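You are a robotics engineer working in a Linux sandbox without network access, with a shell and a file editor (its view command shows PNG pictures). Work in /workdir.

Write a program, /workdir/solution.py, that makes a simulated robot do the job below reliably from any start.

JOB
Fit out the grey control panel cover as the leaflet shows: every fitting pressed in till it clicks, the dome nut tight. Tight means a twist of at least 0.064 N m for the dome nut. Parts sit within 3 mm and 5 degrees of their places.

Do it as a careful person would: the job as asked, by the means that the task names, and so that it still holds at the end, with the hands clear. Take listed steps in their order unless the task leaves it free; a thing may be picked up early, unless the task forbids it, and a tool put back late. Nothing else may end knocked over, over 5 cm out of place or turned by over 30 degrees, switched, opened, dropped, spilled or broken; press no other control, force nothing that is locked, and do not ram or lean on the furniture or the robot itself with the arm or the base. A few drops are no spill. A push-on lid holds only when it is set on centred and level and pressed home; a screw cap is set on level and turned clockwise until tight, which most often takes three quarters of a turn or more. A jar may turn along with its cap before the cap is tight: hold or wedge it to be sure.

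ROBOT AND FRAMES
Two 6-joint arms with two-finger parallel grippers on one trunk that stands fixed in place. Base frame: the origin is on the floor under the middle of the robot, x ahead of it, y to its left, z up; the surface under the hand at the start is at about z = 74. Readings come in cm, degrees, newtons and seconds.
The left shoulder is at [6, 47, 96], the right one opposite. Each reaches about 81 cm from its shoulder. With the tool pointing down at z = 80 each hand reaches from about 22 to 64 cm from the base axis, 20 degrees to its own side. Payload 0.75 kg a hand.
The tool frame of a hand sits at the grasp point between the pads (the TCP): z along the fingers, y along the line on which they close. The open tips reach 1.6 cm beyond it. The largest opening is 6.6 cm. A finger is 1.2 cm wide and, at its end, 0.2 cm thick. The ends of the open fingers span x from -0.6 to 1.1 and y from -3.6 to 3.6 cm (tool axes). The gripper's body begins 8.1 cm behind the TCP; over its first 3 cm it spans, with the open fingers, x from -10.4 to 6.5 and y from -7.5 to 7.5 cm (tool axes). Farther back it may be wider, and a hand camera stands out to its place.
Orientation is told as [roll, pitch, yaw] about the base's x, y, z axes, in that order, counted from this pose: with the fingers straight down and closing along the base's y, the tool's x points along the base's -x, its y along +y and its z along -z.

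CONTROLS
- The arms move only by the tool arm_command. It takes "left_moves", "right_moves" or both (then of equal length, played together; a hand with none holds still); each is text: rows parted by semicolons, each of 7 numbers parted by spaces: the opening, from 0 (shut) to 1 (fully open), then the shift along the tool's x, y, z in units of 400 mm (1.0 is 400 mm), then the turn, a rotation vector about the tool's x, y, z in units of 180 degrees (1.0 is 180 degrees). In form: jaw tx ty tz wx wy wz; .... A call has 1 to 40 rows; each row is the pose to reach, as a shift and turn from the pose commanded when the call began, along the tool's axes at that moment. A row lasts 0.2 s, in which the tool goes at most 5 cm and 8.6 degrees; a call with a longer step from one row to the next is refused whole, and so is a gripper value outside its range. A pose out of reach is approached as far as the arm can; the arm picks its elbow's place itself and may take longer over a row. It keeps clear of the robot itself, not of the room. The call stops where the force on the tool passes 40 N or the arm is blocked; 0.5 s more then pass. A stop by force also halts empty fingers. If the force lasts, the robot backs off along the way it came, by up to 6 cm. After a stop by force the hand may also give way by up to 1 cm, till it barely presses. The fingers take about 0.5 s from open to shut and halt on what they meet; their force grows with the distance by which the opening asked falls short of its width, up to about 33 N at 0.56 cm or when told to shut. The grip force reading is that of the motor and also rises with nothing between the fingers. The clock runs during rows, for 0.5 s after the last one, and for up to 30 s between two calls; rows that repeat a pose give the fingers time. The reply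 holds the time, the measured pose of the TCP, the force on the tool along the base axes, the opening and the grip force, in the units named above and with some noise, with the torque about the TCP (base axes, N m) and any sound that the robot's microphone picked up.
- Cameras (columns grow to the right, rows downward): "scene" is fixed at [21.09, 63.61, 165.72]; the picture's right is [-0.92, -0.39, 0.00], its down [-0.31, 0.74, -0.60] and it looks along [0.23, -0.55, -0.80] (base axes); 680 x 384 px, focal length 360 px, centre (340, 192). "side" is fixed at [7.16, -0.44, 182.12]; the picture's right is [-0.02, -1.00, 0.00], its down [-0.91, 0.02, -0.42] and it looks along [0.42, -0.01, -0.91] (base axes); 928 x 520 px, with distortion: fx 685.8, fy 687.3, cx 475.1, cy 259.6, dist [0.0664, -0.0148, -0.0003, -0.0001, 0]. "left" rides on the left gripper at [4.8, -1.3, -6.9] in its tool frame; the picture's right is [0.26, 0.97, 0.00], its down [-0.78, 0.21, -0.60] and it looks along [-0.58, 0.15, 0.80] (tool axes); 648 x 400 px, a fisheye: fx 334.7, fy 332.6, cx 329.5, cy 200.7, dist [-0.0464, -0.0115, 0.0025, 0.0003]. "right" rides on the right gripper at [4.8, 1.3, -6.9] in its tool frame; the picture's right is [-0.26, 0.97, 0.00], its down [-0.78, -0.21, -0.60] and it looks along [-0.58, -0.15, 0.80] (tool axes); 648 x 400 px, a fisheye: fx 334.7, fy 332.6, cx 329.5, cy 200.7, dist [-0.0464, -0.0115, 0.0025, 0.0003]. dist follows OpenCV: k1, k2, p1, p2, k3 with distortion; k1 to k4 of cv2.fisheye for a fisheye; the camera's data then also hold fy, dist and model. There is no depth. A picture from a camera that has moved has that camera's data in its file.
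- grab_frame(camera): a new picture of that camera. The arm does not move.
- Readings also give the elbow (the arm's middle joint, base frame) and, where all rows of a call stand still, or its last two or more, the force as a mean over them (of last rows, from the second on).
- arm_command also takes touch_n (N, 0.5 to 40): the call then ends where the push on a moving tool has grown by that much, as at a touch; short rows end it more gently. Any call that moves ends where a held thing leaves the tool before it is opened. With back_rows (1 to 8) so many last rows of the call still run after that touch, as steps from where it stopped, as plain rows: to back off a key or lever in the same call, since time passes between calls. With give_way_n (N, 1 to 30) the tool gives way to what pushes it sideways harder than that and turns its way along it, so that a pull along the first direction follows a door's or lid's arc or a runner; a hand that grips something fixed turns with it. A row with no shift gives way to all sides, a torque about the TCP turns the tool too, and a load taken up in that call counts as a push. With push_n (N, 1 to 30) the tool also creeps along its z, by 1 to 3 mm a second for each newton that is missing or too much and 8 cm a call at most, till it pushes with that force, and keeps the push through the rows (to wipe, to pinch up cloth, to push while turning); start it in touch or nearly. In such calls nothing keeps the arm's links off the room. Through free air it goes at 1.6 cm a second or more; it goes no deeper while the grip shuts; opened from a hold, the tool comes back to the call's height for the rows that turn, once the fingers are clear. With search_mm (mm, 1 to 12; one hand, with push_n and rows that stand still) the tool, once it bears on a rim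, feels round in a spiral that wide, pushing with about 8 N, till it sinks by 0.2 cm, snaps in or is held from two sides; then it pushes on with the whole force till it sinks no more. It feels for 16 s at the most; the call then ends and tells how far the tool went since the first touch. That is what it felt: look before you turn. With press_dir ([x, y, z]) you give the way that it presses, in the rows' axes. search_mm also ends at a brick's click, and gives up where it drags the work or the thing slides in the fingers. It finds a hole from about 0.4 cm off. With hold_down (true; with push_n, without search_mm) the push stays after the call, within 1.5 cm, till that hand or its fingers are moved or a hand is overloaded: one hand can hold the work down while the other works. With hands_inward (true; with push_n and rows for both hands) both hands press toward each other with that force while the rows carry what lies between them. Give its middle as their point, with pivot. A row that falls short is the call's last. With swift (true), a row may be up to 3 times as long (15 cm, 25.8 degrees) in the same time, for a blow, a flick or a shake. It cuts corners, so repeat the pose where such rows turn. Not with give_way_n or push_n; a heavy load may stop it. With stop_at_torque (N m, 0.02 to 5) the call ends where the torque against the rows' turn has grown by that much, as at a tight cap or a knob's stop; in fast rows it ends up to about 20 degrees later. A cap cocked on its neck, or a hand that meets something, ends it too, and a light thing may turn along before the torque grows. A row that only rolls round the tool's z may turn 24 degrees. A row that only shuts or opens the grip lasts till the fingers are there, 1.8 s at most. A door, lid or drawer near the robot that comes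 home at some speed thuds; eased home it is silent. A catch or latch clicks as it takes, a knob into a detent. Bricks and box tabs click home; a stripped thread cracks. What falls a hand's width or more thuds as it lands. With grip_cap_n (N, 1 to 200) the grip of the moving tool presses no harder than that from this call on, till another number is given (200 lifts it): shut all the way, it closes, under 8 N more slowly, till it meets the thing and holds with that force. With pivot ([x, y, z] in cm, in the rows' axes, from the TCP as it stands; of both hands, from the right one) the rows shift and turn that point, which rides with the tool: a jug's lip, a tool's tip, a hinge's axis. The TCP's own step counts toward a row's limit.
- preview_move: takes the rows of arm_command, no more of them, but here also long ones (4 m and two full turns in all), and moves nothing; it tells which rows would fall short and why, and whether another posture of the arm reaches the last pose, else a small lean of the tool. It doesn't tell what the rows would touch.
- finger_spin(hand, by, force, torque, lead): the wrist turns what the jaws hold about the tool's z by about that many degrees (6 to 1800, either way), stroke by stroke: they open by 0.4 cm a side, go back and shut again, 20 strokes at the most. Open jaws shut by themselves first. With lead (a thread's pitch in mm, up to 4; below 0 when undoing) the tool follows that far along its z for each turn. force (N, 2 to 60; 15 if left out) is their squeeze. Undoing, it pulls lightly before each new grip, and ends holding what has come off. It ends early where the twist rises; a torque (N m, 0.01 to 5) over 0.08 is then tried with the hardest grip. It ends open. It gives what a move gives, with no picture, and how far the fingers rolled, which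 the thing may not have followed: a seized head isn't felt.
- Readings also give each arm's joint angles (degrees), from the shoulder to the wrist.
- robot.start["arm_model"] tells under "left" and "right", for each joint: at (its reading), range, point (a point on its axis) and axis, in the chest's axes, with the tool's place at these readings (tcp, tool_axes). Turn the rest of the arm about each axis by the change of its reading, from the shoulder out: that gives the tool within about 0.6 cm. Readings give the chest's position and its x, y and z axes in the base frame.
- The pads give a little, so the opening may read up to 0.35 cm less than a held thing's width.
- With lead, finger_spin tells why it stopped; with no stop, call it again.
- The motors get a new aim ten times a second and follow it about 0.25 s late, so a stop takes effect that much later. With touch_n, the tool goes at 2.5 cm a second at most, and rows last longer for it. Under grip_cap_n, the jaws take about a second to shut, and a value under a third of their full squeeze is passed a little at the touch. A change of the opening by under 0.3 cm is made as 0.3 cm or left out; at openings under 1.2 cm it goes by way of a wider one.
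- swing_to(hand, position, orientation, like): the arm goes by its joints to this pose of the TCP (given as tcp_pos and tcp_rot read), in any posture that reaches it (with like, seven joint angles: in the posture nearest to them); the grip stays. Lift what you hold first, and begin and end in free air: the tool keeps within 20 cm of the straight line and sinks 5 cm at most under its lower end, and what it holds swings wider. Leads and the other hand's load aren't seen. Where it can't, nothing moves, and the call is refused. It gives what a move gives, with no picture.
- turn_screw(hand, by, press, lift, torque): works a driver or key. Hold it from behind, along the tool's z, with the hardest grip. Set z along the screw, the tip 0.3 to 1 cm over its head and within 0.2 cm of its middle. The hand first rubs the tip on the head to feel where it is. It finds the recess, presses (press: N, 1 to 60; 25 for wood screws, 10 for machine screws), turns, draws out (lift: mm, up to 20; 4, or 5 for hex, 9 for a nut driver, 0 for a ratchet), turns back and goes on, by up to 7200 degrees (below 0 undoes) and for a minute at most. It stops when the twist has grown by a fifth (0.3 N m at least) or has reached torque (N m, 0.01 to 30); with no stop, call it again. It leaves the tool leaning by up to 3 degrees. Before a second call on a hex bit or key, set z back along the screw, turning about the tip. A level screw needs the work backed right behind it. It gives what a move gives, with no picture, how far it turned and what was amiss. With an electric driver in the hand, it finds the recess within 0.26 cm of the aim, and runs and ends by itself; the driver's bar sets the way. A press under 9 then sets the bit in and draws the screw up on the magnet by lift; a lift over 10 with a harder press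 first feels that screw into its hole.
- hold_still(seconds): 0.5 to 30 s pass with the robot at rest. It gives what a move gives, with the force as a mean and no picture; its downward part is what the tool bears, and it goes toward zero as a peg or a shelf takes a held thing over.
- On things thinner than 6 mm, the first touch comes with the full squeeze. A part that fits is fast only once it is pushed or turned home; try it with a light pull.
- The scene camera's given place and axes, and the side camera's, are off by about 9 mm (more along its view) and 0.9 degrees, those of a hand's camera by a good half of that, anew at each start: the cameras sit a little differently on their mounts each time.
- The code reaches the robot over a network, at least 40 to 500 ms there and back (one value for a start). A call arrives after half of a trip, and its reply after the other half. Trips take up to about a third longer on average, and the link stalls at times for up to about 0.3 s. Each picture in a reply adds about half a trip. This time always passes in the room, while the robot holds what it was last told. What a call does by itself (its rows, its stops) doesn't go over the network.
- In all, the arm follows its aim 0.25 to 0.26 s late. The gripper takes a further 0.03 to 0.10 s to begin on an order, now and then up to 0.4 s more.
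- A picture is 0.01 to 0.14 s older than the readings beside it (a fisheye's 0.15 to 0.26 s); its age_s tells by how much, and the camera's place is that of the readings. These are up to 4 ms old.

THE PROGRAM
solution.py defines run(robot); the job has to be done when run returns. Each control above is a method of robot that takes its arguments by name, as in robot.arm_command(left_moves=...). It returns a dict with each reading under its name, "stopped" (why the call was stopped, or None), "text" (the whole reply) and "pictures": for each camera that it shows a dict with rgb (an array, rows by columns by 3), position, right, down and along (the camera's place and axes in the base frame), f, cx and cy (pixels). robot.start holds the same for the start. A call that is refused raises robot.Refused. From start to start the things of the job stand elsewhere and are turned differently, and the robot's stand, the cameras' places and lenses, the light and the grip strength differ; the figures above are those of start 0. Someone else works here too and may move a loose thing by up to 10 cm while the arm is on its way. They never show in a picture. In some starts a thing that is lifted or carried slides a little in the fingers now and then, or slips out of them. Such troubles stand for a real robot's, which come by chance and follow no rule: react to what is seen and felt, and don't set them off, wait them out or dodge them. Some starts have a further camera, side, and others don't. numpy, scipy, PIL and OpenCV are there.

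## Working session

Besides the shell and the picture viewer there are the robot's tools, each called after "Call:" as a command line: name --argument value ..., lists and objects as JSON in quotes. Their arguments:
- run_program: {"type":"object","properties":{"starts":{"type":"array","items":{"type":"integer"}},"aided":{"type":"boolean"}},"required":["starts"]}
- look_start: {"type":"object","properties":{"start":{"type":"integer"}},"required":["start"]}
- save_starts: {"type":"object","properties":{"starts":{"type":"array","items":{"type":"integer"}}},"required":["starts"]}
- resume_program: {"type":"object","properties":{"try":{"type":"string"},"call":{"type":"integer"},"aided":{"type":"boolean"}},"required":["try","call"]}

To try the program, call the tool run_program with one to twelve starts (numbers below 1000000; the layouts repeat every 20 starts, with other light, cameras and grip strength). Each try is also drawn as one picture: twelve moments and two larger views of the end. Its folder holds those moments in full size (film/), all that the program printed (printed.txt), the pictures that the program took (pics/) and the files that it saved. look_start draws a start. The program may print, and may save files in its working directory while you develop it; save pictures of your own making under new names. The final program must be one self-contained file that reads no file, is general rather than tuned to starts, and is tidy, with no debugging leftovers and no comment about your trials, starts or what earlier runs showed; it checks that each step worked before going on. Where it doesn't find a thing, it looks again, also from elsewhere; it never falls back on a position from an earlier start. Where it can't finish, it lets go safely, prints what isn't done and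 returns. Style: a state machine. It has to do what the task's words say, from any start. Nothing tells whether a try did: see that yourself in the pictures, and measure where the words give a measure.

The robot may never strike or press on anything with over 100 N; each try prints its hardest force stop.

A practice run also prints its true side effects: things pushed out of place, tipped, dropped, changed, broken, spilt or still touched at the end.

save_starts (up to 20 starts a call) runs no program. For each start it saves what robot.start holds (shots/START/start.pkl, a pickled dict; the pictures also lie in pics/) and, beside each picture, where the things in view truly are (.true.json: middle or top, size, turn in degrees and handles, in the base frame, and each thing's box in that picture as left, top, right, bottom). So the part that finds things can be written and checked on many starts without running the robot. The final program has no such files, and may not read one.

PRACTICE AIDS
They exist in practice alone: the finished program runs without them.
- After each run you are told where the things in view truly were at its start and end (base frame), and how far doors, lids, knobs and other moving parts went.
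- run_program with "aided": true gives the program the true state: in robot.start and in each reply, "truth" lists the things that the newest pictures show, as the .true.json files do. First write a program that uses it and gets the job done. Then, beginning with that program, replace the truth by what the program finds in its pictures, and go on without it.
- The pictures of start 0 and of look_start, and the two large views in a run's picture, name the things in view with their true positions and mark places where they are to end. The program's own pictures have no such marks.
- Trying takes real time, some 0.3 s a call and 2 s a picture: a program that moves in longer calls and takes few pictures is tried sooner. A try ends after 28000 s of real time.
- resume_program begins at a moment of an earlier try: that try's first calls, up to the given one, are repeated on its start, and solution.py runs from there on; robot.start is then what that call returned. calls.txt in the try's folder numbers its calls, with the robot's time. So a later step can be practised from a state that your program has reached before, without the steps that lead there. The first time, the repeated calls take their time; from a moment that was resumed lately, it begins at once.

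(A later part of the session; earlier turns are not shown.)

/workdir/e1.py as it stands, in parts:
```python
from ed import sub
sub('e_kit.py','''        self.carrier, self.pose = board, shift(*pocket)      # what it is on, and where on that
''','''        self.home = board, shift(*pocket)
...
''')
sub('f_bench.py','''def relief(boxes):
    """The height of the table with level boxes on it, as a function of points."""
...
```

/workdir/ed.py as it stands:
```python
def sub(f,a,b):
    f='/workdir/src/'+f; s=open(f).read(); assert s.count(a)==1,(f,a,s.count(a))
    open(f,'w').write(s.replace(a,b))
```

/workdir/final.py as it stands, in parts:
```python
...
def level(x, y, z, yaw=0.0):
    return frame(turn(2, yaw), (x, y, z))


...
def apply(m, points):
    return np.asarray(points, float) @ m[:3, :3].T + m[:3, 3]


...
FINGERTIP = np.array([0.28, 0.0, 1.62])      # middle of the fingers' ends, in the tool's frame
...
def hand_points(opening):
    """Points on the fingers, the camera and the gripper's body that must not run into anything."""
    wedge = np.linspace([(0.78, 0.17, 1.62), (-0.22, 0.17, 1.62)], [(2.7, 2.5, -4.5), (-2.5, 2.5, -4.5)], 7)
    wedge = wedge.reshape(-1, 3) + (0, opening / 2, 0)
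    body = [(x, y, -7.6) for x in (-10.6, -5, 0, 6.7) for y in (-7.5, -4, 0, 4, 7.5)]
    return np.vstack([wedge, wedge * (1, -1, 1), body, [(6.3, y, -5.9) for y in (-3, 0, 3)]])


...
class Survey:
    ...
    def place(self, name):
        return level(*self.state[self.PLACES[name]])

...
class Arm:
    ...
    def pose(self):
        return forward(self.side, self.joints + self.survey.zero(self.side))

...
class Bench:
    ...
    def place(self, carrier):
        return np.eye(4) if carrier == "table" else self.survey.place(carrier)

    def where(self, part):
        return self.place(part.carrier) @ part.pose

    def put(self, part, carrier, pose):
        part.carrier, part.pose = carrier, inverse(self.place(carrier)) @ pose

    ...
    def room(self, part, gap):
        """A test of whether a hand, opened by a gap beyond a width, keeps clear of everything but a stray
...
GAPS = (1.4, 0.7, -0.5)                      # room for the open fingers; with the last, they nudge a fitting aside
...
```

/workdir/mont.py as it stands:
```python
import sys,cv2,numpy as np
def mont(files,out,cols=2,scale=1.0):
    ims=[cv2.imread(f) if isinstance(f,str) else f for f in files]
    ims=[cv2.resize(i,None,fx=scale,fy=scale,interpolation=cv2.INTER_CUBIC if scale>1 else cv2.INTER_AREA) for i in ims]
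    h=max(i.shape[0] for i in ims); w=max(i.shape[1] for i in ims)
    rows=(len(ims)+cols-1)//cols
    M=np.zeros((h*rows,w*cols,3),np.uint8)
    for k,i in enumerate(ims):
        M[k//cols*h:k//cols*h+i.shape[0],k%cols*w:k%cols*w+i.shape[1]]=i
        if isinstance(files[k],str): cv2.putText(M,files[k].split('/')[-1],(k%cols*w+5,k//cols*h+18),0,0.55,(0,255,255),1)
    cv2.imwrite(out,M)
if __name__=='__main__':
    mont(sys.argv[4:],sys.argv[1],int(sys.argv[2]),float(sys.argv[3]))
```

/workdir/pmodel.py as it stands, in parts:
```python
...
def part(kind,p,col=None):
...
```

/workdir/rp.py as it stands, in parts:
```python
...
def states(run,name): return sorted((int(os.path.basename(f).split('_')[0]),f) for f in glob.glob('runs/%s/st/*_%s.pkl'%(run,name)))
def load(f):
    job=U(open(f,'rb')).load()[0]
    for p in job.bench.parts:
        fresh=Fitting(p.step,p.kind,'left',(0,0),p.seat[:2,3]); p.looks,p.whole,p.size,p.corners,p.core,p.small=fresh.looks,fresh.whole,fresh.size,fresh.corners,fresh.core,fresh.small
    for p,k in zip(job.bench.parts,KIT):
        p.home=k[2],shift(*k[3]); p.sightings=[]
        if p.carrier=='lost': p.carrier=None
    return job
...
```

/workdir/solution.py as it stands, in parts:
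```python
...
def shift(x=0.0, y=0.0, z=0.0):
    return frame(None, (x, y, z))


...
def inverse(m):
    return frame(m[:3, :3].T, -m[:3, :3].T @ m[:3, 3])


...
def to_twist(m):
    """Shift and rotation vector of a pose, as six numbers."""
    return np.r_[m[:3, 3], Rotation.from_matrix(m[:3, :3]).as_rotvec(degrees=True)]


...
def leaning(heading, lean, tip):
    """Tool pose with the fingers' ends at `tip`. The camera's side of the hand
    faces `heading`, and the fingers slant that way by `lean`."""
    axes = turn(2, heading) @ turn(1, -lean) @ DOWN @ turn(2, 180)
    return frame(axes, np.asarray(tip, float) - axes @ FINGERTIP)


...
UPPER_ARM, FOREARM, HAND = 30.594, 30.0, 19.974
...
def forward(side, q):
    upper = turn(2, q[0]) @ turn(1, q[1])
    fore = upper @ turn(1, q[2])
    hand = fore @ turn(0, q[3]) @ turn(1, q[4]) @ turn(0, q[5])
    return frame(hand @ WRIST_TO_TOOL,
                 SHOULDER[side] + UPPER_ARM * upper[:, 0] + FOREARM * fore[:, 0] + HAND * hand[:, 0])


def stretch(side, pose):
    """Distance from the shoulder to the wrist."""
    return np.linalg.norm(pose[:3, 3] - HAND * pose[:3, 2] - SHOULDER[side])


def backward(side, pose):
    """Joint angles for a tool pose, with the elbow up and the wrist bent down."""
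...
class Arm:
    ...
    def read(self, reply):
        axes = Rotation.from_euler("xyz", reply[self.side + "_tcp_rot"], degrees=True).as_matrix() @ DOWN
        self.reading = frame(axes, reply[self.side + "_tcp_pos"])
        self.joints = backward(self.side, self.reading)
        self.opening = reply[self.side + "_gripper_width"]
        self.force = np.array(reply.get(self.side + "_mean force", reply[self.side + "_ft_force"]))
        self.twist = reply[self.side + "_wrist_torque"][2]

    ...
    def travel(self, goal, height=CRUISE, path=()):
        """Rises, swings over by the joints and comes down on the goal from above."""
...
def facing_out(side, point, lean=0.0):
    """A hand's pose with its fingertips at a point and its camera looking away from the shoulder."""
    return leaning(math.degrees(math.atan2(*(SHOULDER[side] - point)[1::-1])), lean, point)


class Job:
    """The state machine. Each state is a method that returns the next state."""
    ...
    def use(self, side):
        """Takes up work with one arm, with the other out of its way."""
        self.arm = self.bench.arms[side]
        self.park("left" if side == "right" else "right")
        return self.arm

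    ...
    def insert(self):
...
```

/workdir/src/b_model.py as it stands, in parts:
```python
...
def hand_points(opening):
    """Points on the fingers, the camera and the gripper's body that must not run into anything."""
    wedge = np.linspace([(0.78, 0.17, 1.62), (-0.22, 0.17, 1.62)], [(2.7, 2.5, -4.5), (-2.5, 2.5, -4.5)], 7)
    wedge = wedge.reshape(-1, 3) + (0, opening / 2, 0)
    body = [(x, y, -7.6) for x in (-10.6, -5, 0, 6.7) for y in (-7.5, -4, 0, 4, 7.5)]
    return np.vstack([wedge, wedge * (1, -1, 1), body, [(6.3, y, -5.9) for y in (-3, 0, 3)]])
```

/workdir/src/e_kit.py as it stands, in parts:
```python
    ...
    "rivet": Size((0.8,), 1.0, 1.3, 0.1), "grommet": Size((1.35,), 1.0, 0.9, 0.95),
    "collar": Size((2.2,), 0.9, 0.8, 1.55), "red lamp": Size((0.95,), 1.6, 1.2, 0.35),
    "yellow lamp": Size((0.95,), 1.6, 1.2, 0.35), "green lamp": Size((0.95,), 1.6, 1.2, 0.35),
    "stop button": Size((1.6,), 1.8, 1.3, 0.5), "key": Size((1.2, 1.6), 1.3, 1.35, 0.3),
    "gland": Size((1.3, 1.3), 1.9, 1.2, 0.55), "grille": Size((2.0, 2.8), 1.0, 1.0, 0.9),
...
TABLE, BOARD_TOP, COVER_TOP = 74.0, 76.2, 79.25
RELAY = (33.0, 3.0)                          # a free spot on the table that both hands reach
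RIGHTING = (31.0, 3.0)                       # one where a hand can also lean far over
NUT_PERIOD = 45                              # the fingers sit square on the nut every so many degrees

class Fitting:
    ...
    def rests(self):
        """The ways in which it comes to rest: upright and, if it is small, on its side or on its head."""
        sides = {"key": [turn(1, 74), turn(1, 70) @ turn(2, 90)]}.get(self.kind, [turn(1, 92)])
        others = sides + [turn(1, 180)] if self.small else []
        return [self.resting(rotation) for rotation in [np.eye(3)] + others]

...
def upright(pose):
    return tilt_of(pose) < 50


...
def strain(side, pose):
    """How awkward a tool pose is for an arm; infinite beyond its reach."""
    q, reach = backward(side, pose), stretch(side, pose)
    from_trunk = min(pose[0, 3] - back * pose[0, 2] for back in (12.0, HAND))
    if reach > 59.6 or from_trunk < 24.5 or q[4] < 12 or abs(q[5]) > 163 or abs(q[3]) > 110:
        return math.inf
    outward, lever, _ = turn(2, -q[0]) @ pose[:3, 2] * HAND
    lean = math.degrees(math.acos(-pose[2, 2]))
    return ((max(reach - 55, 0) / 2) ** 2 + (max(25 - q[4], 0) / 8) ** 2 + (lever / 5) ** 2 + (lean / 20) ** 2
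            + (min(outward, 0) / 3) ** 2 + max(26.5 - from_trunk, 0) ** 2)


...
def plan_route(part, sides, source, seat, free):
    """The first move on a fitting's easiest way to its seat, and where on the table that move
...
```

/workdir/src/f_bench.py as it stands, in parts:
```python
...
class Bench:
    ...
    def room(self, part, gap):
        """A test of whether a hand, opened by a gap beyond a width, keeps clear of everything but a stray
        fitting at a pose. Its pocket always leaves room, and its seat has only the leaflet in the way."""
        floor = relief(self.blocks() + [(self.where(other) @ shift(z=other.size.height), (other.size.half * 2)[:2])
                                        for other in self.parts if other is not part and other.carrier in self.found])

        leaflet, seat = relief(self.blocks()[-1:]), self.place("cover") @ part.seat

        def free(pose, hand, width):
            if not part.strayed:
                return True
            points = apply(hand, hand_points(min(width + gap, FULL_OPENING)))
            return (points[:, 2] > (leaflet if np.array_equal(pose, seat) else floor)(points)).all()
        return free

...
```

View /workdir/v/a.png

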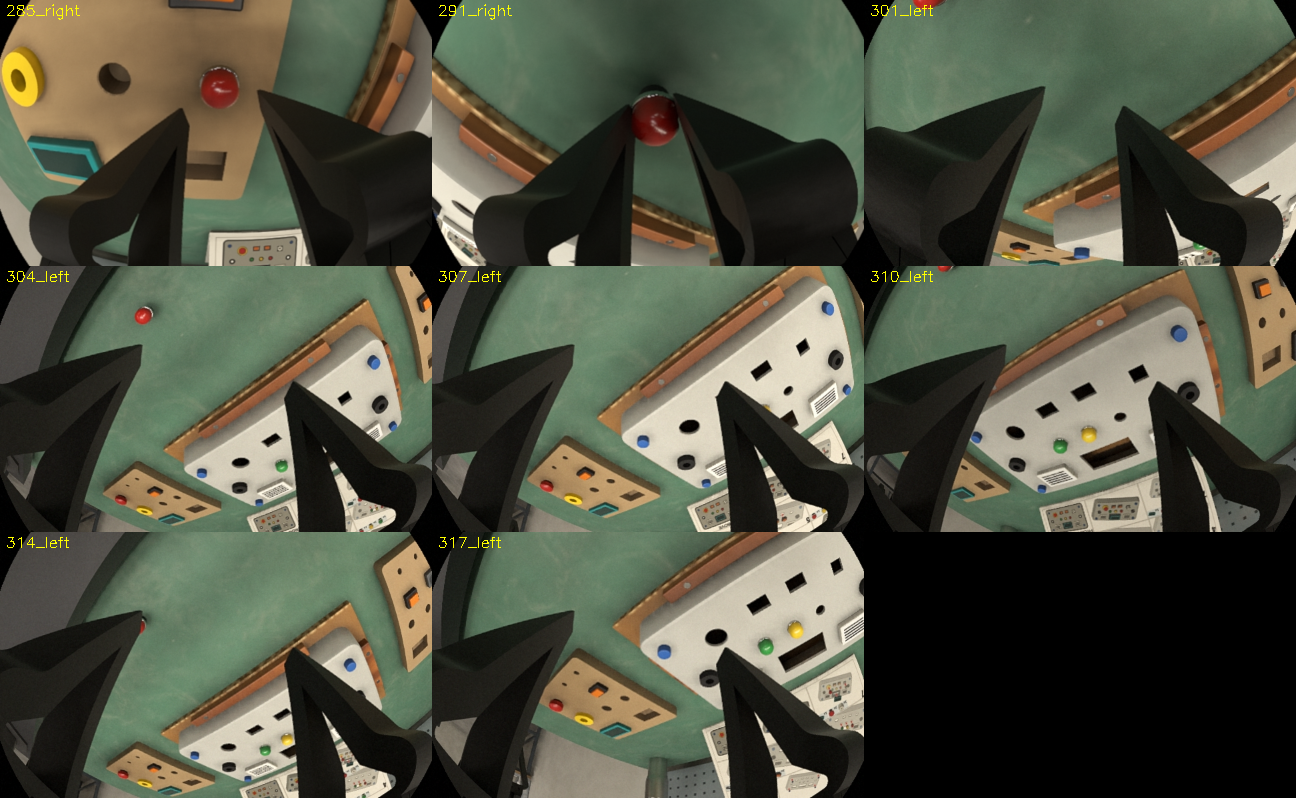

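View /workdir/v/b.png

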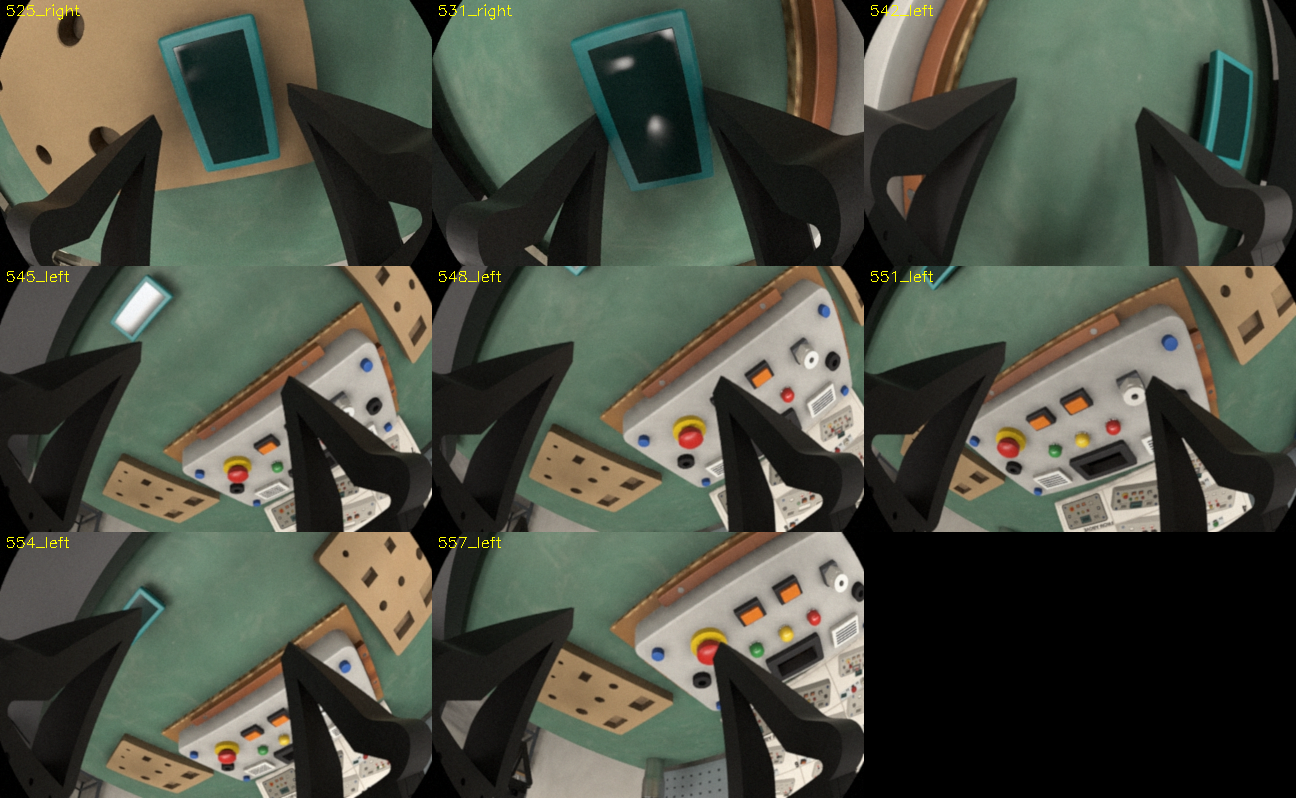

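```bash
cd /workdir && cat lib.py; cat > probe.py <<'E'
import sys; sys.path.insert(0,'/workdir')
from lib import *
import pickle
def run(robot):
    job=Job(robot); out=[]
    rng=np.random.default_rng(1)
    arm=job.use('left')
    arm.travel(facing_out('left',np.array([34.,5,88])))
    base=inverse(forward('left',arm.aim))
    n=0
    while n<700:
        tip=np.array([rng.uniform(20,28),rng.uniform(-8,16),rng.choice([75.5,75.5,80,85.5,92])])
        goal=leaning(rng.uniform(0,360),rng.uniform(-40,40),tip)
        q=backward('left',goal)
        ft=min(goal[0,3]-b*goal[0,2] for b in (12,HAND))
        if stretch('left',goal)>59 or q[4]<15 or abs(q[5])>150 or abs(q[3])>100 or ft>27 or ft<14: continue
        n+=1
        path=[forward('left',a) for a in np.linspace(arm.aim,backward('left',shift(x=5,z=2)@goal),5)[1:]]+[goal]
        rows=[" ".join(f"{v:.6f}" for v in (1.0,*(to_twist(base@p)/(40,40,40,180,180,180)))) for p in path]
        try: t=robot.preview_move(left_moves=";".join(rows))['text']
        except robot.Refused as e: t='REFUSED '+str(e)
        out.append((goal,t))
    pickle.dump(out,open('probe.pkl','wb'))
E
cp probe.py solution.py
```

```text
import os; os.environ["OMP_NUM_THREADS"]="1"
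import itertools, math, numpy as np, cv2, glob, pickle, json, time, sys
from collections import namedtuple
from scipy.spatial.transform import Rotation
np.set_printoptions(precision=2,suppress=True,linewidth=200)
for _f in sorted(glob.glob('/workdir/src/[a-z]_*.py')): exec(compile(open(_f).read(),_f,'exec'))
from mont import mont
def overlay(dr,scale=1.5):
    im=cv2.resize(dr.picture.data['rgb'][:,:,::-1],None,fx=scale,fy=scale,interpolation=cv2.INTER_CUBIC).copy()
    m=getattr(dr,'matched',np.ones(len(dr.pixels),bool))
    for p,ok in zip(dr.pixels,m): cv2.circle(im,tuple(np.round(((p+.5)*scale-.5)*8).astype(int)),8,(0,255,0) if ok else (0,0,255),-1,cv2.LINE_AA,3)
    return im
cv2.setNumThreads(1)
import types
View.drawing=types.SimpleNamespace(score=-1)
CAND=[]
```

Call:
run_program --starts '[0]' --aided true

```text
start 0: the program ran to its end; ended at 267 s after 701 calls; force stops 0; side effects: none; picture: runs/035_start0/film.png
truly, at the start (base frame, cm): stop collar middle [51.7, -39.4, 76.2], turned -89.0 degrees; display bezel middle [58.4, 46.4, 76.2], turned -90.0 degrees; vent grille middle [58.4, 35.9, 76.2], turned -90.0 degrees; vent grille middle [59.4, -27.0, 76.2], turned -89.0 degrees; lamp lens middle [52.3, -25.6, 76.4], turned -89.0 degrees; lamp lens middle [51.3, 34.5, 76.4], turned -90.0 degrees; lamp lens middle [51.4, 40.0, 76.4], turned -90.0 degrees; push key middle [46.0, 35.5, 76.2], turned -90.0 degrees; push key middle [47.1, -26.8, 76.2], turned -89.0 degrees; rubber grommet middle [51.4, 47.0, 76.2], turned -90.0 degrees; rubber grommet middle [52.5, -31.6, 76.2], turned -89.0 degrees; cable gland middle [45.7, 42.0, 76.5], turned -90.0 degrees; push rivet middle [41.0, 35.0, 76.0], turned -90.0 degrees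; push rivet middle [40.9, 40.0, 76.0], turned -90.0 degrees; push rivet middle [42.0, -26.4, 76.0], turned -89.0 degrees; push rivet middle [42.2, -31.4, 76.0], turned -89.0 degrees
truly, at the end (base frame, cm): stop collar middle [51.7, -39.4, 76.2], turned -89.0 degrees; display bezel middle [58.4, 46.4, 76.2], turned -90.0 degrees; vent grille middle [58.4, 35.9, 76.2], turned -90.0 degrees; vent grille middle [59.4, -27.0, 76.2], turned -89.0 degrees; lamp lens middle [52.3, -25.6, 76.4], turned -89.0 degrees; lamp lens middle [51.3, 34.5, 76.4], turned -90.0 degrees; lamp lens middle [51.4, 40.0, 76.4], turned -90.0 degrees; push key middle [46.0, 35.5, 76.2], turned -90.0 degrees; push key middle [47.1, -26.8, 76.2], turned -89.0 degrees; rubber grommet middle [51.4, 47.0, 76.2], turned -90.0 degrees; rubber grommet middle [52.5, -31.6, 76.2], turned -89.0 degrees; cable gland middle [45.7, 42.0, 76.5], turned -90.0 degrees; push rivet middle [41.0, 35.0, 76.0], turned -90.0 degrees; push rivet middle [40.9, 40.0, 76.0], turned -90.0 degrees; push rivet middle [42.0, -26.4, 76.0], turned -89.0 degrees; push rivet middle [42.2, -31.4, 76.0], turned -89.0 degrees
```

```bash
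cd /workdir && python3 - <<'E'
from lib import *
import collections,re
o=pickle.load(open('runs/035_start0/probe.pkl','rb'))
c=collections.Counter(re.sub(r'[-\d.]+','#',t)[:260] for g,t in o)
for k,v in c.most_common(12): print(v,k)
print([t for g,t in o if 'short' in t][:3])
E
```

```text
531 every row is in reach
102 left hand would fall short: row # (row #: the arm would meet the robot's body; short by # cm and # degrees; no clear posture reaches the last pose from here; it does with the tool turned by [#, #, #] degrees about the base axes)
59 left hand would fall short: row # (row #: the arm would meet the robot's body; short by # cm and # degrees; no clear posture reaches the last pose from here)
6 left hand would fall short: row #, # (row #: the arm would meet the robot's body; short by # cm and # degrees; no clear posture reaches the last pose from here; it does with the tool turned by [#, #, #] degrees about the base axes)
2 left hand would fall short: row #, # (row #: the arm would meet the robot's body; short by # cm and # degrees; no clear posture reaches the last pose from here)
["left hand would fall short: row 5 (row 5: the arm would meet the robot's body; short by 2.4 cm and 0.0 degrees; no clear posture reaches the last pose from here; it does with the tool turned by [-6.0, 29.0, -1.0] degrees about the base axes)", "left hand would fall short: row 4, 5 (row 4: the arm would meet the robot's body; short by 2.0 cm and 17.0 degrees; no clear posture reaches the last pose from here)", "left hand would fall short: row 5 (row 5: the arm would meet the robot's body; short by 1.2 cm and 0.0 degrees; no clear posture reaches the last pose from here; it does with the tool turned by [-22.0, 20.0, -1.0] degrees about the base axes)"]
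```

```bash
cd /workdir && python3 - <<'E'
from lib import *
import collections,re
from scipy.optimize import minimize
o=pickle.load(open('runs/035_start0/probe.pkl','rb'))
G=np.array([g for g,t in o]); bad=np.array(['short' in t for g,t in o])
for z in (75.5,80,85.5,92):
    m=np.abs(np.array([apply(g,FINGERTIP)[2] for g in G])-z)<.1
    ft=np.array([min(g[0,3]-b*g[0,2] for b in (12,HAND)) for g in G])
    print(z,m.sum(),'max ft bad',ft[m&bad].max() if (m&bad).any() else None,'min ft ok',ft[m&~bad].min())
# body-point model: min x of a box on the tool
def model(p):
    xs=[]
    pts=np.array([(x,y,z) for x in (p[0],p[1]) for y in (-p[2],p[2]) for z in (p[3],p[4])]+[(0,0,p[5])])
    X=np.einsum('nj,kj->nk',G[:,0,:3],pts)+G[:,0,3,None]
    return X.min(1)-p[6]
def loss(p):
    d=model(p); return np.logaddexp(0,np.where(bad,d,-d)*3).sum()
best=None
for s in range(8):
    r=np.random.default_rng(s)
    p0=np.array([-8,6,6,-8,-14,-30,13.])+r.normal(size=7)*2
    q=minimize(loss,p0,method='Nelder-Mead',options=dict(maxiter=6000))
    print(q.fun,q.x,((model(q.x)<0)!=bad).sum())
E
```

```text
75.5 245 max ft bad 25.30059225885242 min ft ok 17.422405024383725
80 125 max ft bad 23.075089595304064 min ft ok 14.574099368005621
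85.5 154 max ft bad None min ft ok 14.028630479024768
92 176 max ft bad None min ft ok 14.154752696831904
519.8387057209513 [ -0.78   1.47   3.7   -1.32  -2.04 -13.62  18.05] 159
519.9534179836253 [ -0.88   1.45   3.79  -1.22  -2.27 -13.82  17.95] 159
519.838706818197 [ -0.78   1.47   3.7   -2.05  -1.32 -13.62  18.05] 159
519.9534179863715 [ -0.88   1.45   3.79  -2.27  -1.22 -13.82  17.95] 159
519.8387058604233 [ -0.78   1.47   3.7   -2.04  -1.32 -13.62  18.05] 159
519.9534179833977 [ -0.88   1.45   3.79  -2.27  -1.22 -13.82  17.95] 159
519.9568530348629 [ -0.8    1.42   3.69  -1.35  -1.79 -13.58  18.08] 158
519.8387092420709 [ -0.78   1.47   3.7   -2.05  -1.32 -13.62  18.05] 159
```

```bash
cd /workdir && python3 - <<'E'
from lib import *
from scipy.optimize import minimize, differential_evolution
o=pickle.load(open('runs/035_start0/probe.pkl','rb'))
G=np.array([g for g,t in o]); bad=np.array(['short' in t for g,t in o])
def clear(pts,X0,Z0):
    P=np.einsum('nij,kj->nki',G[:,:3,:3],pts)+G[:,None,:3,3]
    dx,dz=P[...,0]-X0,P[...,2]-Z0
    return np.where((dx>0)&(dz>0),np.hypot(dx,dz),np.maximum(dx,dz))
def m1(p): # capsule along the tool axis with radius by depth
    zs=np.array([1.6,0,-3,-6,-9,-12,-15,-20])
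    r=np.interp(-zs,[0,4,8,20],p[2:6])
    return (clear(np.c_[0*zs,0*zs,zs],p[0],p[1])-r).min(1)
def m2(p): # hand points
    pts=hand_points(6.59); pts=np.vstack([pts,pts[-23:-3]+(0,0,-3)])
    return clear(pts,p[0],p[1]).min(1)-p[2]
for m,b in ((m1,[(10,24),(70,90),(0,10),(0,10),(0,12),(0,12)]),(m2,[(10,24),(70,90),(-3,5)])):
    f=lambda p:np.logaddexp(0,np.where(bad,1,-1)*m(p)*4).sum()
    q=differential_evolution(f,b,seed=0,tol=1e-4,maxiter=300)
    d=m(q.x); print(q.fun,q.x,((d<0)!=bad).sum(),d[bad].max(),d[~bad].min())
T=np.array([apply(g,FINGERTIP) for g in G])
m=np.abs(T[:,2]-75.5)<.1
import matplotlib; matplotlib.use('Agg'); import matplotlib.pyplot as P
fig,ax=P.subplots(1,2,figsize=(13,5))
for a,z in zip(ax,(75.5,80)):
    m=np.abs(T[:,2]-z)<.1
    a.scatter(T[m,0],np.degrees(np.arcsin(-G[m,0,2])),c=np.where(bad[m],'r','g'),s=10+40*np.abs(G[m,0,1]))
P.savefig('v/a.png')
E
```

```text
109.30828409538935 [20.04 83.22  0.    2.3   3.79  5.63] 43 1.1572005896332636 -2.5964824143546705
47.49809790869834 [17.43 80.7   0.45] 16 0.7567759669028423 -2.2014183761017523Traceback (most recent call last):
  File "<stdin>", line 22, in <module>
ModuleNotFoundError: No module named 'matplotlib'
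```

```bash
cd /workdir && python3 - <<'E'
from lib import *
from scipy.optimize import minimize, differential_evolution
o=pickle.load(open('runs/035_start0/probe.pkl','rb'))
G=np.array([g for g,t in o]); bad=np.array(['short' in t for g,t in o])
def clear(pts,X0,Z0):
    P=np.einsum('nij,kj->nki',G[:,:3,:3],pts)+G[:,None,:3,3]
    dx,dz=P[...,0]-X0,P[...,2]-Z0
    return np.maximum(dx,dz)
def m2(p):
    pts=hand_points(p[2])
    return clear(pts,p[0],p[1]).min(1)
def m3(p):
    pts=hand_points(p[2]); pts[28:48,0]=np.interp(pts[28:48,0],[-10.6,6.7],p[3:5]); pts[28:48,1]*=p[5]
    return clear(pts,p[0],p[1]).min(1)
for m,b in ((m2,[(10,24),(70,90),(0,8)]),(m3,[(10,24),(70,90),(0,8),(-12,-2),(2,9),(0.5,1.3)])):
    f=lambda p:np.logaddexp(0,np.where(bad,1,-1)*m(p)*4).sum()
    q=differential_evolution(f,b,seed=0,tol=1e-4,maxiter=300)
    d=m(q.x); print(q.fun,q.x,((d<0)!=bad).sum(),np.sort(d[bad])[-8:],np.sort(d[~bad])[:8])
d=m2([18,81,6.59]); 
for i in np.flatnonzero((d<0)!=bad):
    k=clear(hand_points(6.59),18,81)[i].argmin(); print(bad[i],round(d[i],2),hand_points(6.59)[k],apply(G[i],hand_points(6.59)[k]),o[i][1][70:95])
E
```

```text
47.936409266426125 [17.88 81.1   6.48] 17 [-0.1  -0.08 -0.03  0.2   0.21  0.24  0.33  0.45] [-2.16 -0.78 -0.39 -0.25 -0.24 -0.14 -0.11 -0.07]
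33.85118777583466 [17.27 82.15  7.17 -8.47  2.6   1.02] 11 [-0.04 -0.03  0.01  0.02  0.02  0.03  0.12  0.21] [-1.08 -0.34 -0.29 -0.1  -0.02  0.01  0.04  0.04]
True 0.17 [ 2.7  -5.79 -4.5 ] [18.17 -2.18 80.85] 's body; short by 1.1 cm 
False -0.68 [-10.6  -7.5  -7.6] [13.19  1.41 80.32] 
False -0.15 [ 2.06  5.02 -2.46] [17.85 19.22 79.9 ] 
False -0.15 [ 6.3  3.  -5.9] [17.85 -3.19 79.75] 
False -0.4 [ 2.06  5.02 -2.46] [17.6  -1.28 79.94] 
True 0.05 [ 0.78 -3.46  1.62] [18.05 -7.64 80.04] 's body; short by 0.7 cm 
False -0.03 [ 2.38 -5.41 -3.48] [17.97 -4.8  80.67] 
False -2.06 [ 6.7 -7.5 -7.6] [14.77  6.41 78.94] 
False -0.15 [ 2.7  -5.79 -4.5 ] [17.75  0.58 80.85] 
True 0.09 [-5.   7.5 -7.6] [18.09 17.42 80.29] 's body; short by 0.3 cm 
True 0.2 [1.1  3.85 0.6 ] [18.2  -3.26 80.76] 's body; short by 0.3 cm 
False -0.37 [-5.   7.5 -7.6] [17.63  8.51 79.45] 
False -0.29 [ 6.7  7.5 -7.6] [15.14  0.73 80.71] 
True 0.55 [ 1.74  4.63 -1.44] [18.27 -1.03 81.55] 's body; short by 0.5 cm 
False -0.26 [-1.74 -5.02 -2.46] [17.74 19.21 80.05] 
True 0.05 [-0.6   3.85  0.6 ] [18.05  3.77 80.85] 's body; short by 0.8 cm 
False -0.16 [0.78 3.46 1.62] [17.84  0.82 80.16] 
False -0.08 [ 2.38 -5.41 -3.48] [17.92  5.69 80.88] 
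```

```bash
cd /workdir && python3 - <<'E'
s=open('probe.py').read()
s=s.replace("rng.uniform(20,28),rng.uniform(-8,16),rng.choice([75.5,75.5,80,85.5,92])","rng.uniform(22,38),rng.uniform(-8,16),rng.choice([75,75.5])")
s=s.replace("rng.uniform(-40,40)","rng.choice([-1,1])*rng.uniform(25,60)")
s=s.replace("ft>27 or ft<14: continue","ft>24 or apply(goal,hand_points(5))[:,2].min()<74.1: continue")
s=s.replace("shift(x=5,z=2)","shift(x=3,z=6)").replace("n<700","n<500").replace("(1.0,*","(0.7,*").replace("arm.travel(","arm.jaw=4.6; arm.travel(")
open('solution.py','w').write(s)
E
```

```text
(no output)
```

Call:
run_program --starts '[0]' --aided true

```text
start 0: the program ran to its end; ended at 193 s after 501 calls; force stops 0; side effects: none; picture: runs/036_start0/film.png
truly, at the start (base frame, cm): stop collar middle [51.7, -39.4, 76.2], turned -89.0 degrees; display bezel middle [58.4, 46.4, 76.2], turned -90.0 degrees; vent grille middle [58.4, 35.9, 76.2], turned -90.0 degrees; vent grille middle [59.4, -27.0, 76.2], turned -89.0 degrees; lamp lens middle [52.3, -25.6, 76.4], turned -89.0 degrees; lamp lens middle [51.3, 34.5, 76.4], turned -90.0 degrees; lamp lens middle [51.4, 40.0, 76.4], turned -90.0 degrees; push key middle [46.0, 35.5, 76.2], turned -90.0 degrees; push key middle [47.1, -26.8, 76.2], turned -89.0 degrees; rubber grommet middle [51.4, 47.0, 76.2], turned -90.0 degrees; rubber grommet middle [52.5, -31.6, 76.2], turned -89.0 degrees; cable gland middle [45.7, 42.0, 76.5], turned -90.0 degrees; push rivet middle [41.0, 35.0, 76.0], turned -90.0 degrees; push rivet middle [40.9, 40.0, 76.0], turned -90.0 degrees; push rivet middle [42.0, -26.4, 76.0], turned -89.0 degrees; push rivet middle [42.2, -31.4, 76.0], turned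 -89.0 degrees
truly, at the end (base frame, cm): stop collar middle [51.7, -39.4, 76.2], turned -89.0 degrees; display bezel middle [58.4, 46.4, 76.2], turned -90.0 degrees; vent grille middle [58.4, 35.9, 76.2], turned -90.0 degrees; vent grille middle [59.4, -27.0, 76.2], turned -89.0 degrees; lamp lens middle [52.3, -25.6, 76.4], turned -89.0 degrees; lamp lens middle [51.3, 34.5, 76.4], turned -90.0 degrees; lamp lens middle [51.4, 40.0, 76.4], turned -90.0 degrees; push key middle [46.0, 35.5, 76.2], turned -90.0 degrees; push key middle [47.1, -26.8, 76.2], turned -89.0 degrees; rubber grommet middle [51.4, 47.0, 76.2], turned -90.0 degrees; rubber grommet middle [52.5, -31.6, 76.2], turned -89.0 degrees; cable gland middle [45.7, 42.0, 76.5], turned -90.0 degrees; push rivet middle [41.0, 35.0, 76.0], turned -90.0 degrees; push rivet middle [40.9, 40.0, 76.0], turned -90.0 degrees; push rivet middle [42.0, -26.4, 76.0], turned -89.0 degrees; push rivet middle [42.2, -31.4, 76.0], turned -89.0 degrees
```

```bash
cd /workdir && python3 - <<'E'
from lib import *
from scipy.optimize import differential_evolution
import collections,re
o=pickle.load(open('runs/036_start0/probe.pkl','rb'))
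c=collections.Counter(re.sub(r'[-\d.]+','#',t)[:100] for g,t in o); print(c.most_common(6))
o=[(g,t) for g,t in o if 'short' not in t or 'body' in t]
G=np.array([g for g,t in o]); bad=np.array(['short' in t for g,t in o])
def clear(pts,X0=18,Z0=81):
    P=np.einsum('nij,kj->nki',G[:,:3,:3],pts)+G[:,None,:3,3]
    return np.maximum(P[...,0]-X0,P[...,2]-Z0)
for op in (3.5,4.6,5.6,6.59):
    d=clear(hand_points(op)).min(1); print(op,bad.sum(),((d<0)!=bad).sum(),np.sort(d[bad])[-8:],np.sort(d[~bad])[:8])
d=clear(hand_points(5.6)).min(1)
for i in np.flatnonzero(bad&(d>0.5)): print(round(d[i],1),apply(G[i],FINGERTIP),G[i,:3,2],G[i,:3,0],o[i][1][27:110])
E
```

```text
[("left hand would fall short: row # (row #: the arm would meet the robot's body; short by # cm and # d", 313), ('every row is in reach', 164), ("left hand would fall short: row #, # (row #: the arm would meet the robot's body; short by # cm and ", 22), ('left hand would fall short: row # (row #: joint # at its end (# is at the shoulder); short by # cm a', 1)]
3.5 335 67 [1.44 1.47 1.59 1.64 1.78 2.21 3.17 4.06] [-2.61 -2.55 -2.4  -2.25 -1.89 -1.79 -1.72 -1.67]
4.6 335 67 [1.44 1.47 1.59 1.64 1.78 2.21 3.17 4.06] [-2.61 -2.55 -2.4  -2.25 -1.89 -1.79 -1.72 -1.67]
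5.6 335 67 [1.44 1.47 1.59 1.64 1.78 2.21 3.17 4.06] [-2.61 -2.55 -2.4  -2.25 -1.89 -1.79 -1.72 -1.67]
6.59 335 67 [1.44 1.47 1.59 1.64 1.78 2.21 3.17 4.06] [-2.61 -2.55 -2.4  -2.25 -1.89 -1.79 -1.72 -1.67]
1.6 [34.47 -2.24 75.5 ] [ 0.65  0.05 -0.76] [0.76 0.06 0.65]  row 5 (row 5: the arm would meet the robot's body; short by 1.7 cm and 0.0 degrees
1.8 [32.96  1.92 75.  ] [ 0.77  0.29 -0.56] [-0.53 -0.2  -0.83]  row 5 (row 5: the arm would meet the robot's body; short by 0.4 cm and 0.0 degrees
1.4 [34.47 14.16 75.5 ] [ 0.69 -0.08 -0.72] [ 0.72 -0.09  0.69]  row 5 (row 5: the arm would meet the robot's body; short by 1.8 cm and 0.0 degrees
0.6 [34.58 13.75 75.5 ] [ 0.62  0.22 -0.75] [0.71 0.26 0.66]  row 5 (row 5: the arm would meet the robot's body; short by 0.7 cm and 0.0 degrees
0.6 [33.1  -0.73 75.  ] [ 0.46  0.04 -0.89] [0.88 0.07 0.46]  row 5 (row 5: the arm would meet the robot's body; short by 1.7 cm and 0.0 degrees
1.6 [31.41  5.71 75.5 ] [ 0.81  0.07 -0.58] [-0.58 -0.05 -0.81]  row 5 (row 5: the arm would meet the robot's body; short by 1.4 cm and 0.0 degrees
1.5 [34.35  1.56 75.5 ] [ 0.64  0.06 -0.77] [0.77 0.07 0.64]  row 5 (row 5: the arm would meet the robot's body; short by 1.9 cm and 0.0 degrees
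2.2 [32.43  0.78 75.  ] [ 0.8   0.12 -0.59] [-0.58 -0.09 -0.81]  row 5 (row 5: the arm would meet the robot's body; short by 0.8 cm and 0.0 degrees
1.3 [34.21  8.07 75.5 ] [ 0.62  0.06 -0.78] [0.77 0.08 0.63]  row 5 (row 5: the arm would meet the robot's body; short by 2.2 cm and 0.0 degrees
1.3 [31.84 -5.76 75.  ] [ 0.81  0.17 -0.56] [-0.55 -0.12 -0.83]  row 5 (row 5: the arm would meet the robot's body; short by 1.1 cm and 0.0 degrees
1.4 [32.47 -0.97 75.5 ] [ 0.8   0.27 -0.53] [-0.51 -0.17 -0.85]  row 5 (row 5: the arm would meet the robot's body; short by 1.0 cm and 0.0 degrees
4.1 [33.74 10.75 75.5 ] [ 0.85  0.06 -0.52] [-0.52 -0.03 -0.85]  row 5 (row 5: the arm would meet the robot's body; short by 1.4 cm and 0.0 degrees
3.2 [33.36 -4.99 75.5 ] [ 0.84 -0.12 -0.53] [-0.53  0.08 -0.85]  row 5 (row 5: the arm would meet the robot's body; short by 1.2 cm and 0.0 degrees
1.3 [34.    5.39 75.  ] [ 0.6   0.04 -0.8 ] [0.8  0.05 0.6 ]  row 5 (row 5: the arm would meet the robot's body; short by 2.4 cm and 0.0 degrees
```

```bash
cd /workdir && python3 - <<'E'
from lib import *
from scipy.optimize import differential_evolution
o=pickle.load(open('runs/036_start0/probe.pkl','rb'))+pickle.load(open('runs/035_start0/probe.pkl','rb'))
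o=[(g,t) for g,t in o if 'short' not in t or 'body' in t]
G=np.array([g for g,t in o]); bad=np.array(['short' in t for g,t in o])
def clear(pts,X0=18,Z0=81):
    P=np.einsum('nij,kj->nki',G[:,:3,:3],pts)+G[:,None,:3,3]
    return np.maximum(P[...,0]-X0,P[...,2]-Z0).min(1)
d0=clear(hand_points(5.6)[:28])
def pts(p):
    return np.array([(x,y*p[2],-z) for x in np.linspace(p[0],p[1],5) for y in (-1,-.5,0,.5,1) for z in (p[3],(p[3]+p[4])/2,p[4])]+[(x,y*p[6],-z) for x in (p[5],p[8]) for y in (-1,1) for z in (p[7],p[7]-3,p[9],p[9]-3)])
def m(p): return np.minimum(d0,clear(pts(p)))
f=lambda p:np.logaddexp(0,np.where(bad,1,-1)*m(p)*3).sum()
q=differential_evolution(f,[(-12,-2),(1,9),(4,9),(6,10),(9,16),(2,9),(0,5),(7,20),(-12,0),(7,20)],seed=0,tol=1e-2,maxiter=60,popsize=8)
d=m(q.x); print(q.fun,q.x,((d<0)!=bad).sum(),np.sort(d[bad])[-8:],np.sort(d[~bad])[:8])
H=hand_points(5.6)
for name,P in (('plate x2',np.vstack([H,H[28:48]+(0,0,-3.5)])),('plate x3',np.vstack([H,H[28:48]+(0,0,-3),H[28:48]+(0,0,-6)])),('plate x3b',np.vstack([H,H[28:48]+(0,0,-2.5),H[28:48]+(0,0,-5)]))):
    d=clear(P); print(name,((d<0.5)!=bad).sum(),np.sort(d[bad])[-8:],np.sort(d[~bad])[:8])
E
```

```text
105.07292642229291 [ -5.32   3.83   6.26   6.    13.91   4.98   1.72  11.21 -11.23   9.96] 42 [0.29 0.31 0.33 0.45 0.46 0.6  0.62 0.7 ] [-1.13 -0.71 -0.65 -0.51 -0.4  -0.36 -0.33 -0.33]
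plate x2 118 [0.16 0.23 0.24 0.25 0.27 0.31 0.62 1.08] [-3.   -2.86 -2.68 -2.61 -2.55 -2.5  -2.4  -2.35]
plate x3 125 [0.08 0.09 0.13 0.16 0.23 0.25 0.31 0.62] [-3.   -2.99 -2.7  -2.62 -2.61 -2.55 -2.54 -2.49]
plate x3b 125 [0.08 0.09 0.13 0.16 0.23 0.25 0.31 0.62] [-3.53 -3.3  -3.24 -2.78 -2.61 -2.55 -2.5  -2.45]
```

```bash
cd /workdir && cat plt.py | head -40 && python3 - <<'E'
from ed import sub
sub('b_model.py','''    body = [(x, y, -7.6) for x in (-10.6, -5, 0, 6.7) for y in (-7.5, -4, 0, 4, 7.5)]
''','''    body = list(itertools.product((-10.6, -5, 0, 6.7), (-7.5, -4, 0, 4, 7.5), (-7.6, -12.6)))
''')
sub('e_kit.py','''    from_trunk = min(pose[0, 3] - back * pose[0, 2] for back in (12.0, HAND))
    if reach > 59.6 or from_trunk < 24.5 or q[4] < 12''','''    from_trunk = (apply(pose, OPEN_HAND)[:, ::2] - TRUNK_EDGE).max(1).min()
    if reach > 59.6 or from_trunk < 0.7 or q[4] < 12''')
sub('e_kit.py','max(26.5 - from_trunk, 0) ** 2)','max(3 - from_trunk, 0) ** 2)')
sub('e_kit.py','''RELAY = (33.0, 3.0)                          # a free spot on the table that both hands reach
RIGHTING = (31.0, 3.0)                       # one where a hand can also lean far over
''','''TRUNK_EDGE = (18.0, 81.0)                    # x and z of the upper edge of the robot's front
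OPEN_HAND = hand_points(5.6)
RELAY = (34.0, 2.0)                          # a free spot on the table that both hands reach
RIGHTING = (31.0, 3.0)                       # one where a hand can also lean far over
''')
E
cat > t32.py <<'E'
from rp import *
import sys
job=load(states('033_start%s'%sys.argv[1],'choose')[0][1]); b=job.bench
t0=time.time()
for kind in ('red lamp','window','key','stop button','bezel','grille','collar'):
    p=next(p for p in b.parts if p.kind==kind); seat=b.place('cover')@p.seat; p.strayed=True
    row=[]
    for x,y,yaw in ((24,2,0),(25,-4,20),(26,8,-30),(23,2,0),(34,-8,0),(34,12,0),(22,5,40)):
        src=level(x,y,TABLE+p.size.peg,yaw); b.put(p,'table',src)
        for gap in GAPS:
            plan,relay=plan_route(p,b.arms,src,seat,b.room(p,gap))
            if plan.side: break
        row.append('%s%.0f%s'%(plan.side[0],plan.cost,'r' if relay is not None else '') if plan.side else '--')
    if p.small:
      for x,y,yaw in ((31,3,0),(31,3,90),(31,3,180),(31,3,-90),(25,3,45),(25,3,-135),(25,3,180),(25,3,0)):
        src=level(x,y,TABLE,yaw)@p.rests()[1]; b.put(p,'table',src)
        for gap in GAPS:
            plan,relay=plan_route(p,b.arms,src,seat,b.room(p,gap))
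            if plan.side: break
        row.append('L%s%.0f%s'%(plan.side[0],plan.cost,'u' if upright(relay) else 'l') if plan.side else 'L--')
    p.carrier,p.pose=p.home
    print(kind,row,round(time.time()-t0))
E
ls -d runs/033_*; python3 t32.py $(ls -d runs/033_* | head -1 | sed 's/.*start//')
```

```text
from rp import *
import lib
L=pickle.load(open('layouts.pkl','rb'))
lib.note=lambda *a:None
start=pickle.load(open(sorted(glob.glob('shots/*/start.pkl'))[0],'rb'))
class Rb: pass
rb=Rb(); rb.start=start
def plan_all(k,jit=None):
    job=Job(rb); job.use=lambda s:None; b=job.bench; out=[]
    for n in ('left','right'):
        m=L[(k,'side',n)] if (k,'side',n) in L else L[(k,'scene',n)]
        b.survey.locate(n,(*m[:3,3],yaw_of(m)),(1,1,1,1))
    b.survey.locate('cover',(53.3,5.0,79.2,0),(1,1,1,1))
    while True:
        st=job.choose()
        if st.__name__=='finish': break
        p=job.part; pl=job.plan
        if st.__name__=='draw_nearer':
            side,place=p.carrier,b.where(p)[:3,3]
            d=np.clip(math.dist(place[:2],SHOULDER[side][:2])-56,2,10); by=-d*outward_from(side,apply(b.place(side),(*HANDLE[side],0)))
            out.append('DRAG%s%.0f'%(side[0],d)); 
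            if side in job.dragged: p.setbacks+=3
            job.dragged[side]=by; b.survey.state[b.survey.PLACES[side]][:3]+=by; continue
        if st.__name__=='give_up': out.append('GIVEUP '+p.kind); p.done=True; continue
        h=hand_on(b.where(p)@pl.source,pl.grasp); wx=min((h[:3,3]-HAND*h[:3,2])[0],(h[:3,3]-12*h[:3,2])[0])
        if pl.cost>7 or wx<27: out.append('%s%s:%s%.0f/%d/x%.0f'%(p.kind[:3],'>%.0f'%yaw_of(job.relay) if job.relay is not None else '',pl.side[0],pl.cost,pl.grasp.lean,wx))
        if job.relay is not None: b.put(p,'table',job.relay)
        else: p.done=True; p.carrier='cover'; p.pose=p.seat
    return out
if __name__=='__main__':
    for k in (map(int,sys.argv[1:]) if sys.argv[1:] else range(20)): print(k,' '.join(plan_all(k)),flush=True)
runs/033_start125
runs/033_start129
runs/033_start131
runs/033_start136
red lamp ['l2', 'l2', 'l2', 'l3', 'l2', 'l1', 'l3', 'Ll1l', 'Ll12u', 'Ll1l', 'Lr12u', 'Ll16u', 'Ll3l', 'Ll1l', 'Ll17u'] 15
window ['--', 'l27r', 'l26', '--', 'r27r', 'l26r', 'r29r'] 31
key ['l2', 'l2', 'l2', 'l3', 'l4', 'l1', 'l11r', 'Ll12u', 'Ll11u', 'Ll1l', 'Lr11u', 'Ll12u', 'Ll3l', 'Ll1l', 'Lr12u'] 44
stop button ['r2', 'r2', 'r1', 'r2', 'r1', 'r5', 'r3', 'Ll1l', 'Ll12u', 'Ll1l', 'Lr12u', 'Ll14u', 'Ll4l', 'Ll1l', 'Ll16u'] 63
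bezel ['r12r', 'r12r', 'l12r', 'r12r', 'l10', 'l9', 'r13r'] 71
grille ['l9', 'l9', 'l9', 'l10r', 'r9r', 'l5', 'r15r'] 74
collar ['r4', 'r3', 'r4', 'r6', 'r1', 'r5', 'r8'] 77
```

```bash
cd /workdir && python3 - <<'E'
from ed import sub
sub('e_kit.py','from_trunk < 0.7','from_trunk < 0.4')
sub('e_kit.py','RELAY = (34.0, 2.0)','RELAY = (34.5, 2.0)')
sub('f_bench.py','''        """A test of whether a hand, opened by a gap beyond a width, keeps clear of everything but a stray
        fitting at a pose. Its pocket always leaves room, and its seat has only the leaflet in the way."""''','''        """A test of whether a hand, opened by a gap beyond a width, keeps clear of everything but the
        fitting at a pose. Its pocket always leaves room, and its seat has only the leaflet in the way."""''')
sub('f_bench.py','''            if not part.strayed:
                return True''','''            if not part.strayed and pose[2, 3] > BOARD_TOP - 0.5:
                return True''')
E
(python3 plt.py 0 1 2 3 4 5 6 7 8 9 > o1.txt &  python3 plt.py 10 11 12 13 14 15 16 17 18 19 > o2.txt; wait); cat o1.txt o2.txt | cut -c1-250;  python3 t32.py 125 | head -2
```

```text
0 riv:r7/25/x33 gri:r14/30/x49 key>30:r8/-5/x46 bez:l10/-25/x50 win>0:r24/-5/x60 win:l20/35/x34
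1 riv:r7/25/x31 gri:r15/30/x46 key:r9/20/x44 bez>-30:l12/0/x50 bez:l8/25/x29 win>0:r24/-5/x55 win:l20/35/x34
2 gri:r14/30/x51 key:r9/20/x50 bez:l10/-25/x47 win>0:r25/5/x62 win:l20/35/x34
3 gri:r14/30/x54 key>30:r8/-5/x51 bez:l10/-25/x53 DRAGr5 win>0:r24/5/x61 win:l20/35/x34
4 riv:r7/25/x29 gri:r14/30/x45 key>30:r8/-5/x42 bez:l10/20/x40 win>0:r24/5/x58 win:l20/35/x34
5 riv:r7/25/x27 gri:r15/30/x42 key:r8/20/x39 bez:l10/25/x44 win>0:r24/-5/x49 win:l20/35/x34
6 riv:r7/25/x33 gri:r14/30/x49 key:r9/20/x48 bez:l9/25/x46 win>0:r24/-5/x60 win:l20/35/x34
7 gri:r14/30/x57 key>30:r8/-5/x54 bez:l10/-25/x50 DRAGr7 win>0:r24/-5/x61 win:l20/35/x34
8 riv:r7/25/x34 gri:r14/30/x50 key>30:r8/-5/x47 bez:l9/-25/x54 DRAGr2 win>0:r24/5/x61 win:l20/35/x34
9 gri:r14/30/x52 key>30:r8/-5/x49 bez:l9/20/x43 DRAGr3 win>0:r24/5/x62 win:l20/35/x34
10 gri:r15/35/x59 key>30:r8/-5/x58 bez:l9/20/x43 DRAGr10 win>0:r24/5/x62 win:l20/35/x34
11 riv:r7/25/x26 gri:r15/30/x41 key:r9/20/x39 bez:l9/25/x48 win>0:r24/-5/x51 win:l20/35/x34
12 riv:r7/25/x25 gri:r16/30/x41 key:r8/20/x37 bez:l9/-25/x57 win>0:r24/-5/x47 win:l20/35/x34
13 gri:r14/30/x52 key>30:r8/-5/x49 bez:l9/20/x40 DRAGr3 win>0:r24/5/x61 win:l20/35/x34
14 riv:r7/25/x33 gri:r14/30/x48 key>30:r8/-5/x45 bez:l9/25/x51 win>0:r24/-5/x60 win:l20/35/x34
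15 riv:r7/25/x27 gri:r14/30/x42 key:r9/20/x41 bez:l10/-25/x61 win>0:r24/-5/x53 win:l20/35/x34
16 riv:r7/25/x33 gri:r14/30/x49 key:r9/20/x47 bez:l9/25/x56 win>0:r24/-5/x59 win:l20/35/x34
17 gri:r14/35/x57 key>30:r8/-5/x55 bez:l10/25/x45 DRAGr8 win>0:r24/5/x62 win:l20/35/x34
18 riv:r8/25/x30 gri>0:r24/-5/x47 gri:r19/30/x23 key>30:r8/-5/x35 bez:l9/25/x51 win>0:r24/5/x54 win:l20/35/x34
19 riv:r7/25/x29 gri:r14/30/x44 key:r9/20/x42 bez:l9/25/x56 win>0:r24/-5/x54 win:l20/35/x34
red lamp ['l2', 'l2', 'l2', 'l3', 'l2', 'l1', 'l3', 'Ll1l', 'Ll12u', 'Ll1l', 'Lr12u', 'Ll16u', 'Ll3l', 'Ll1l', 'Ll17u'] 16
window ['l28r', 'r27r', 'l26', '--', 'r27r', 'l26r', 'r29r'] 30
```

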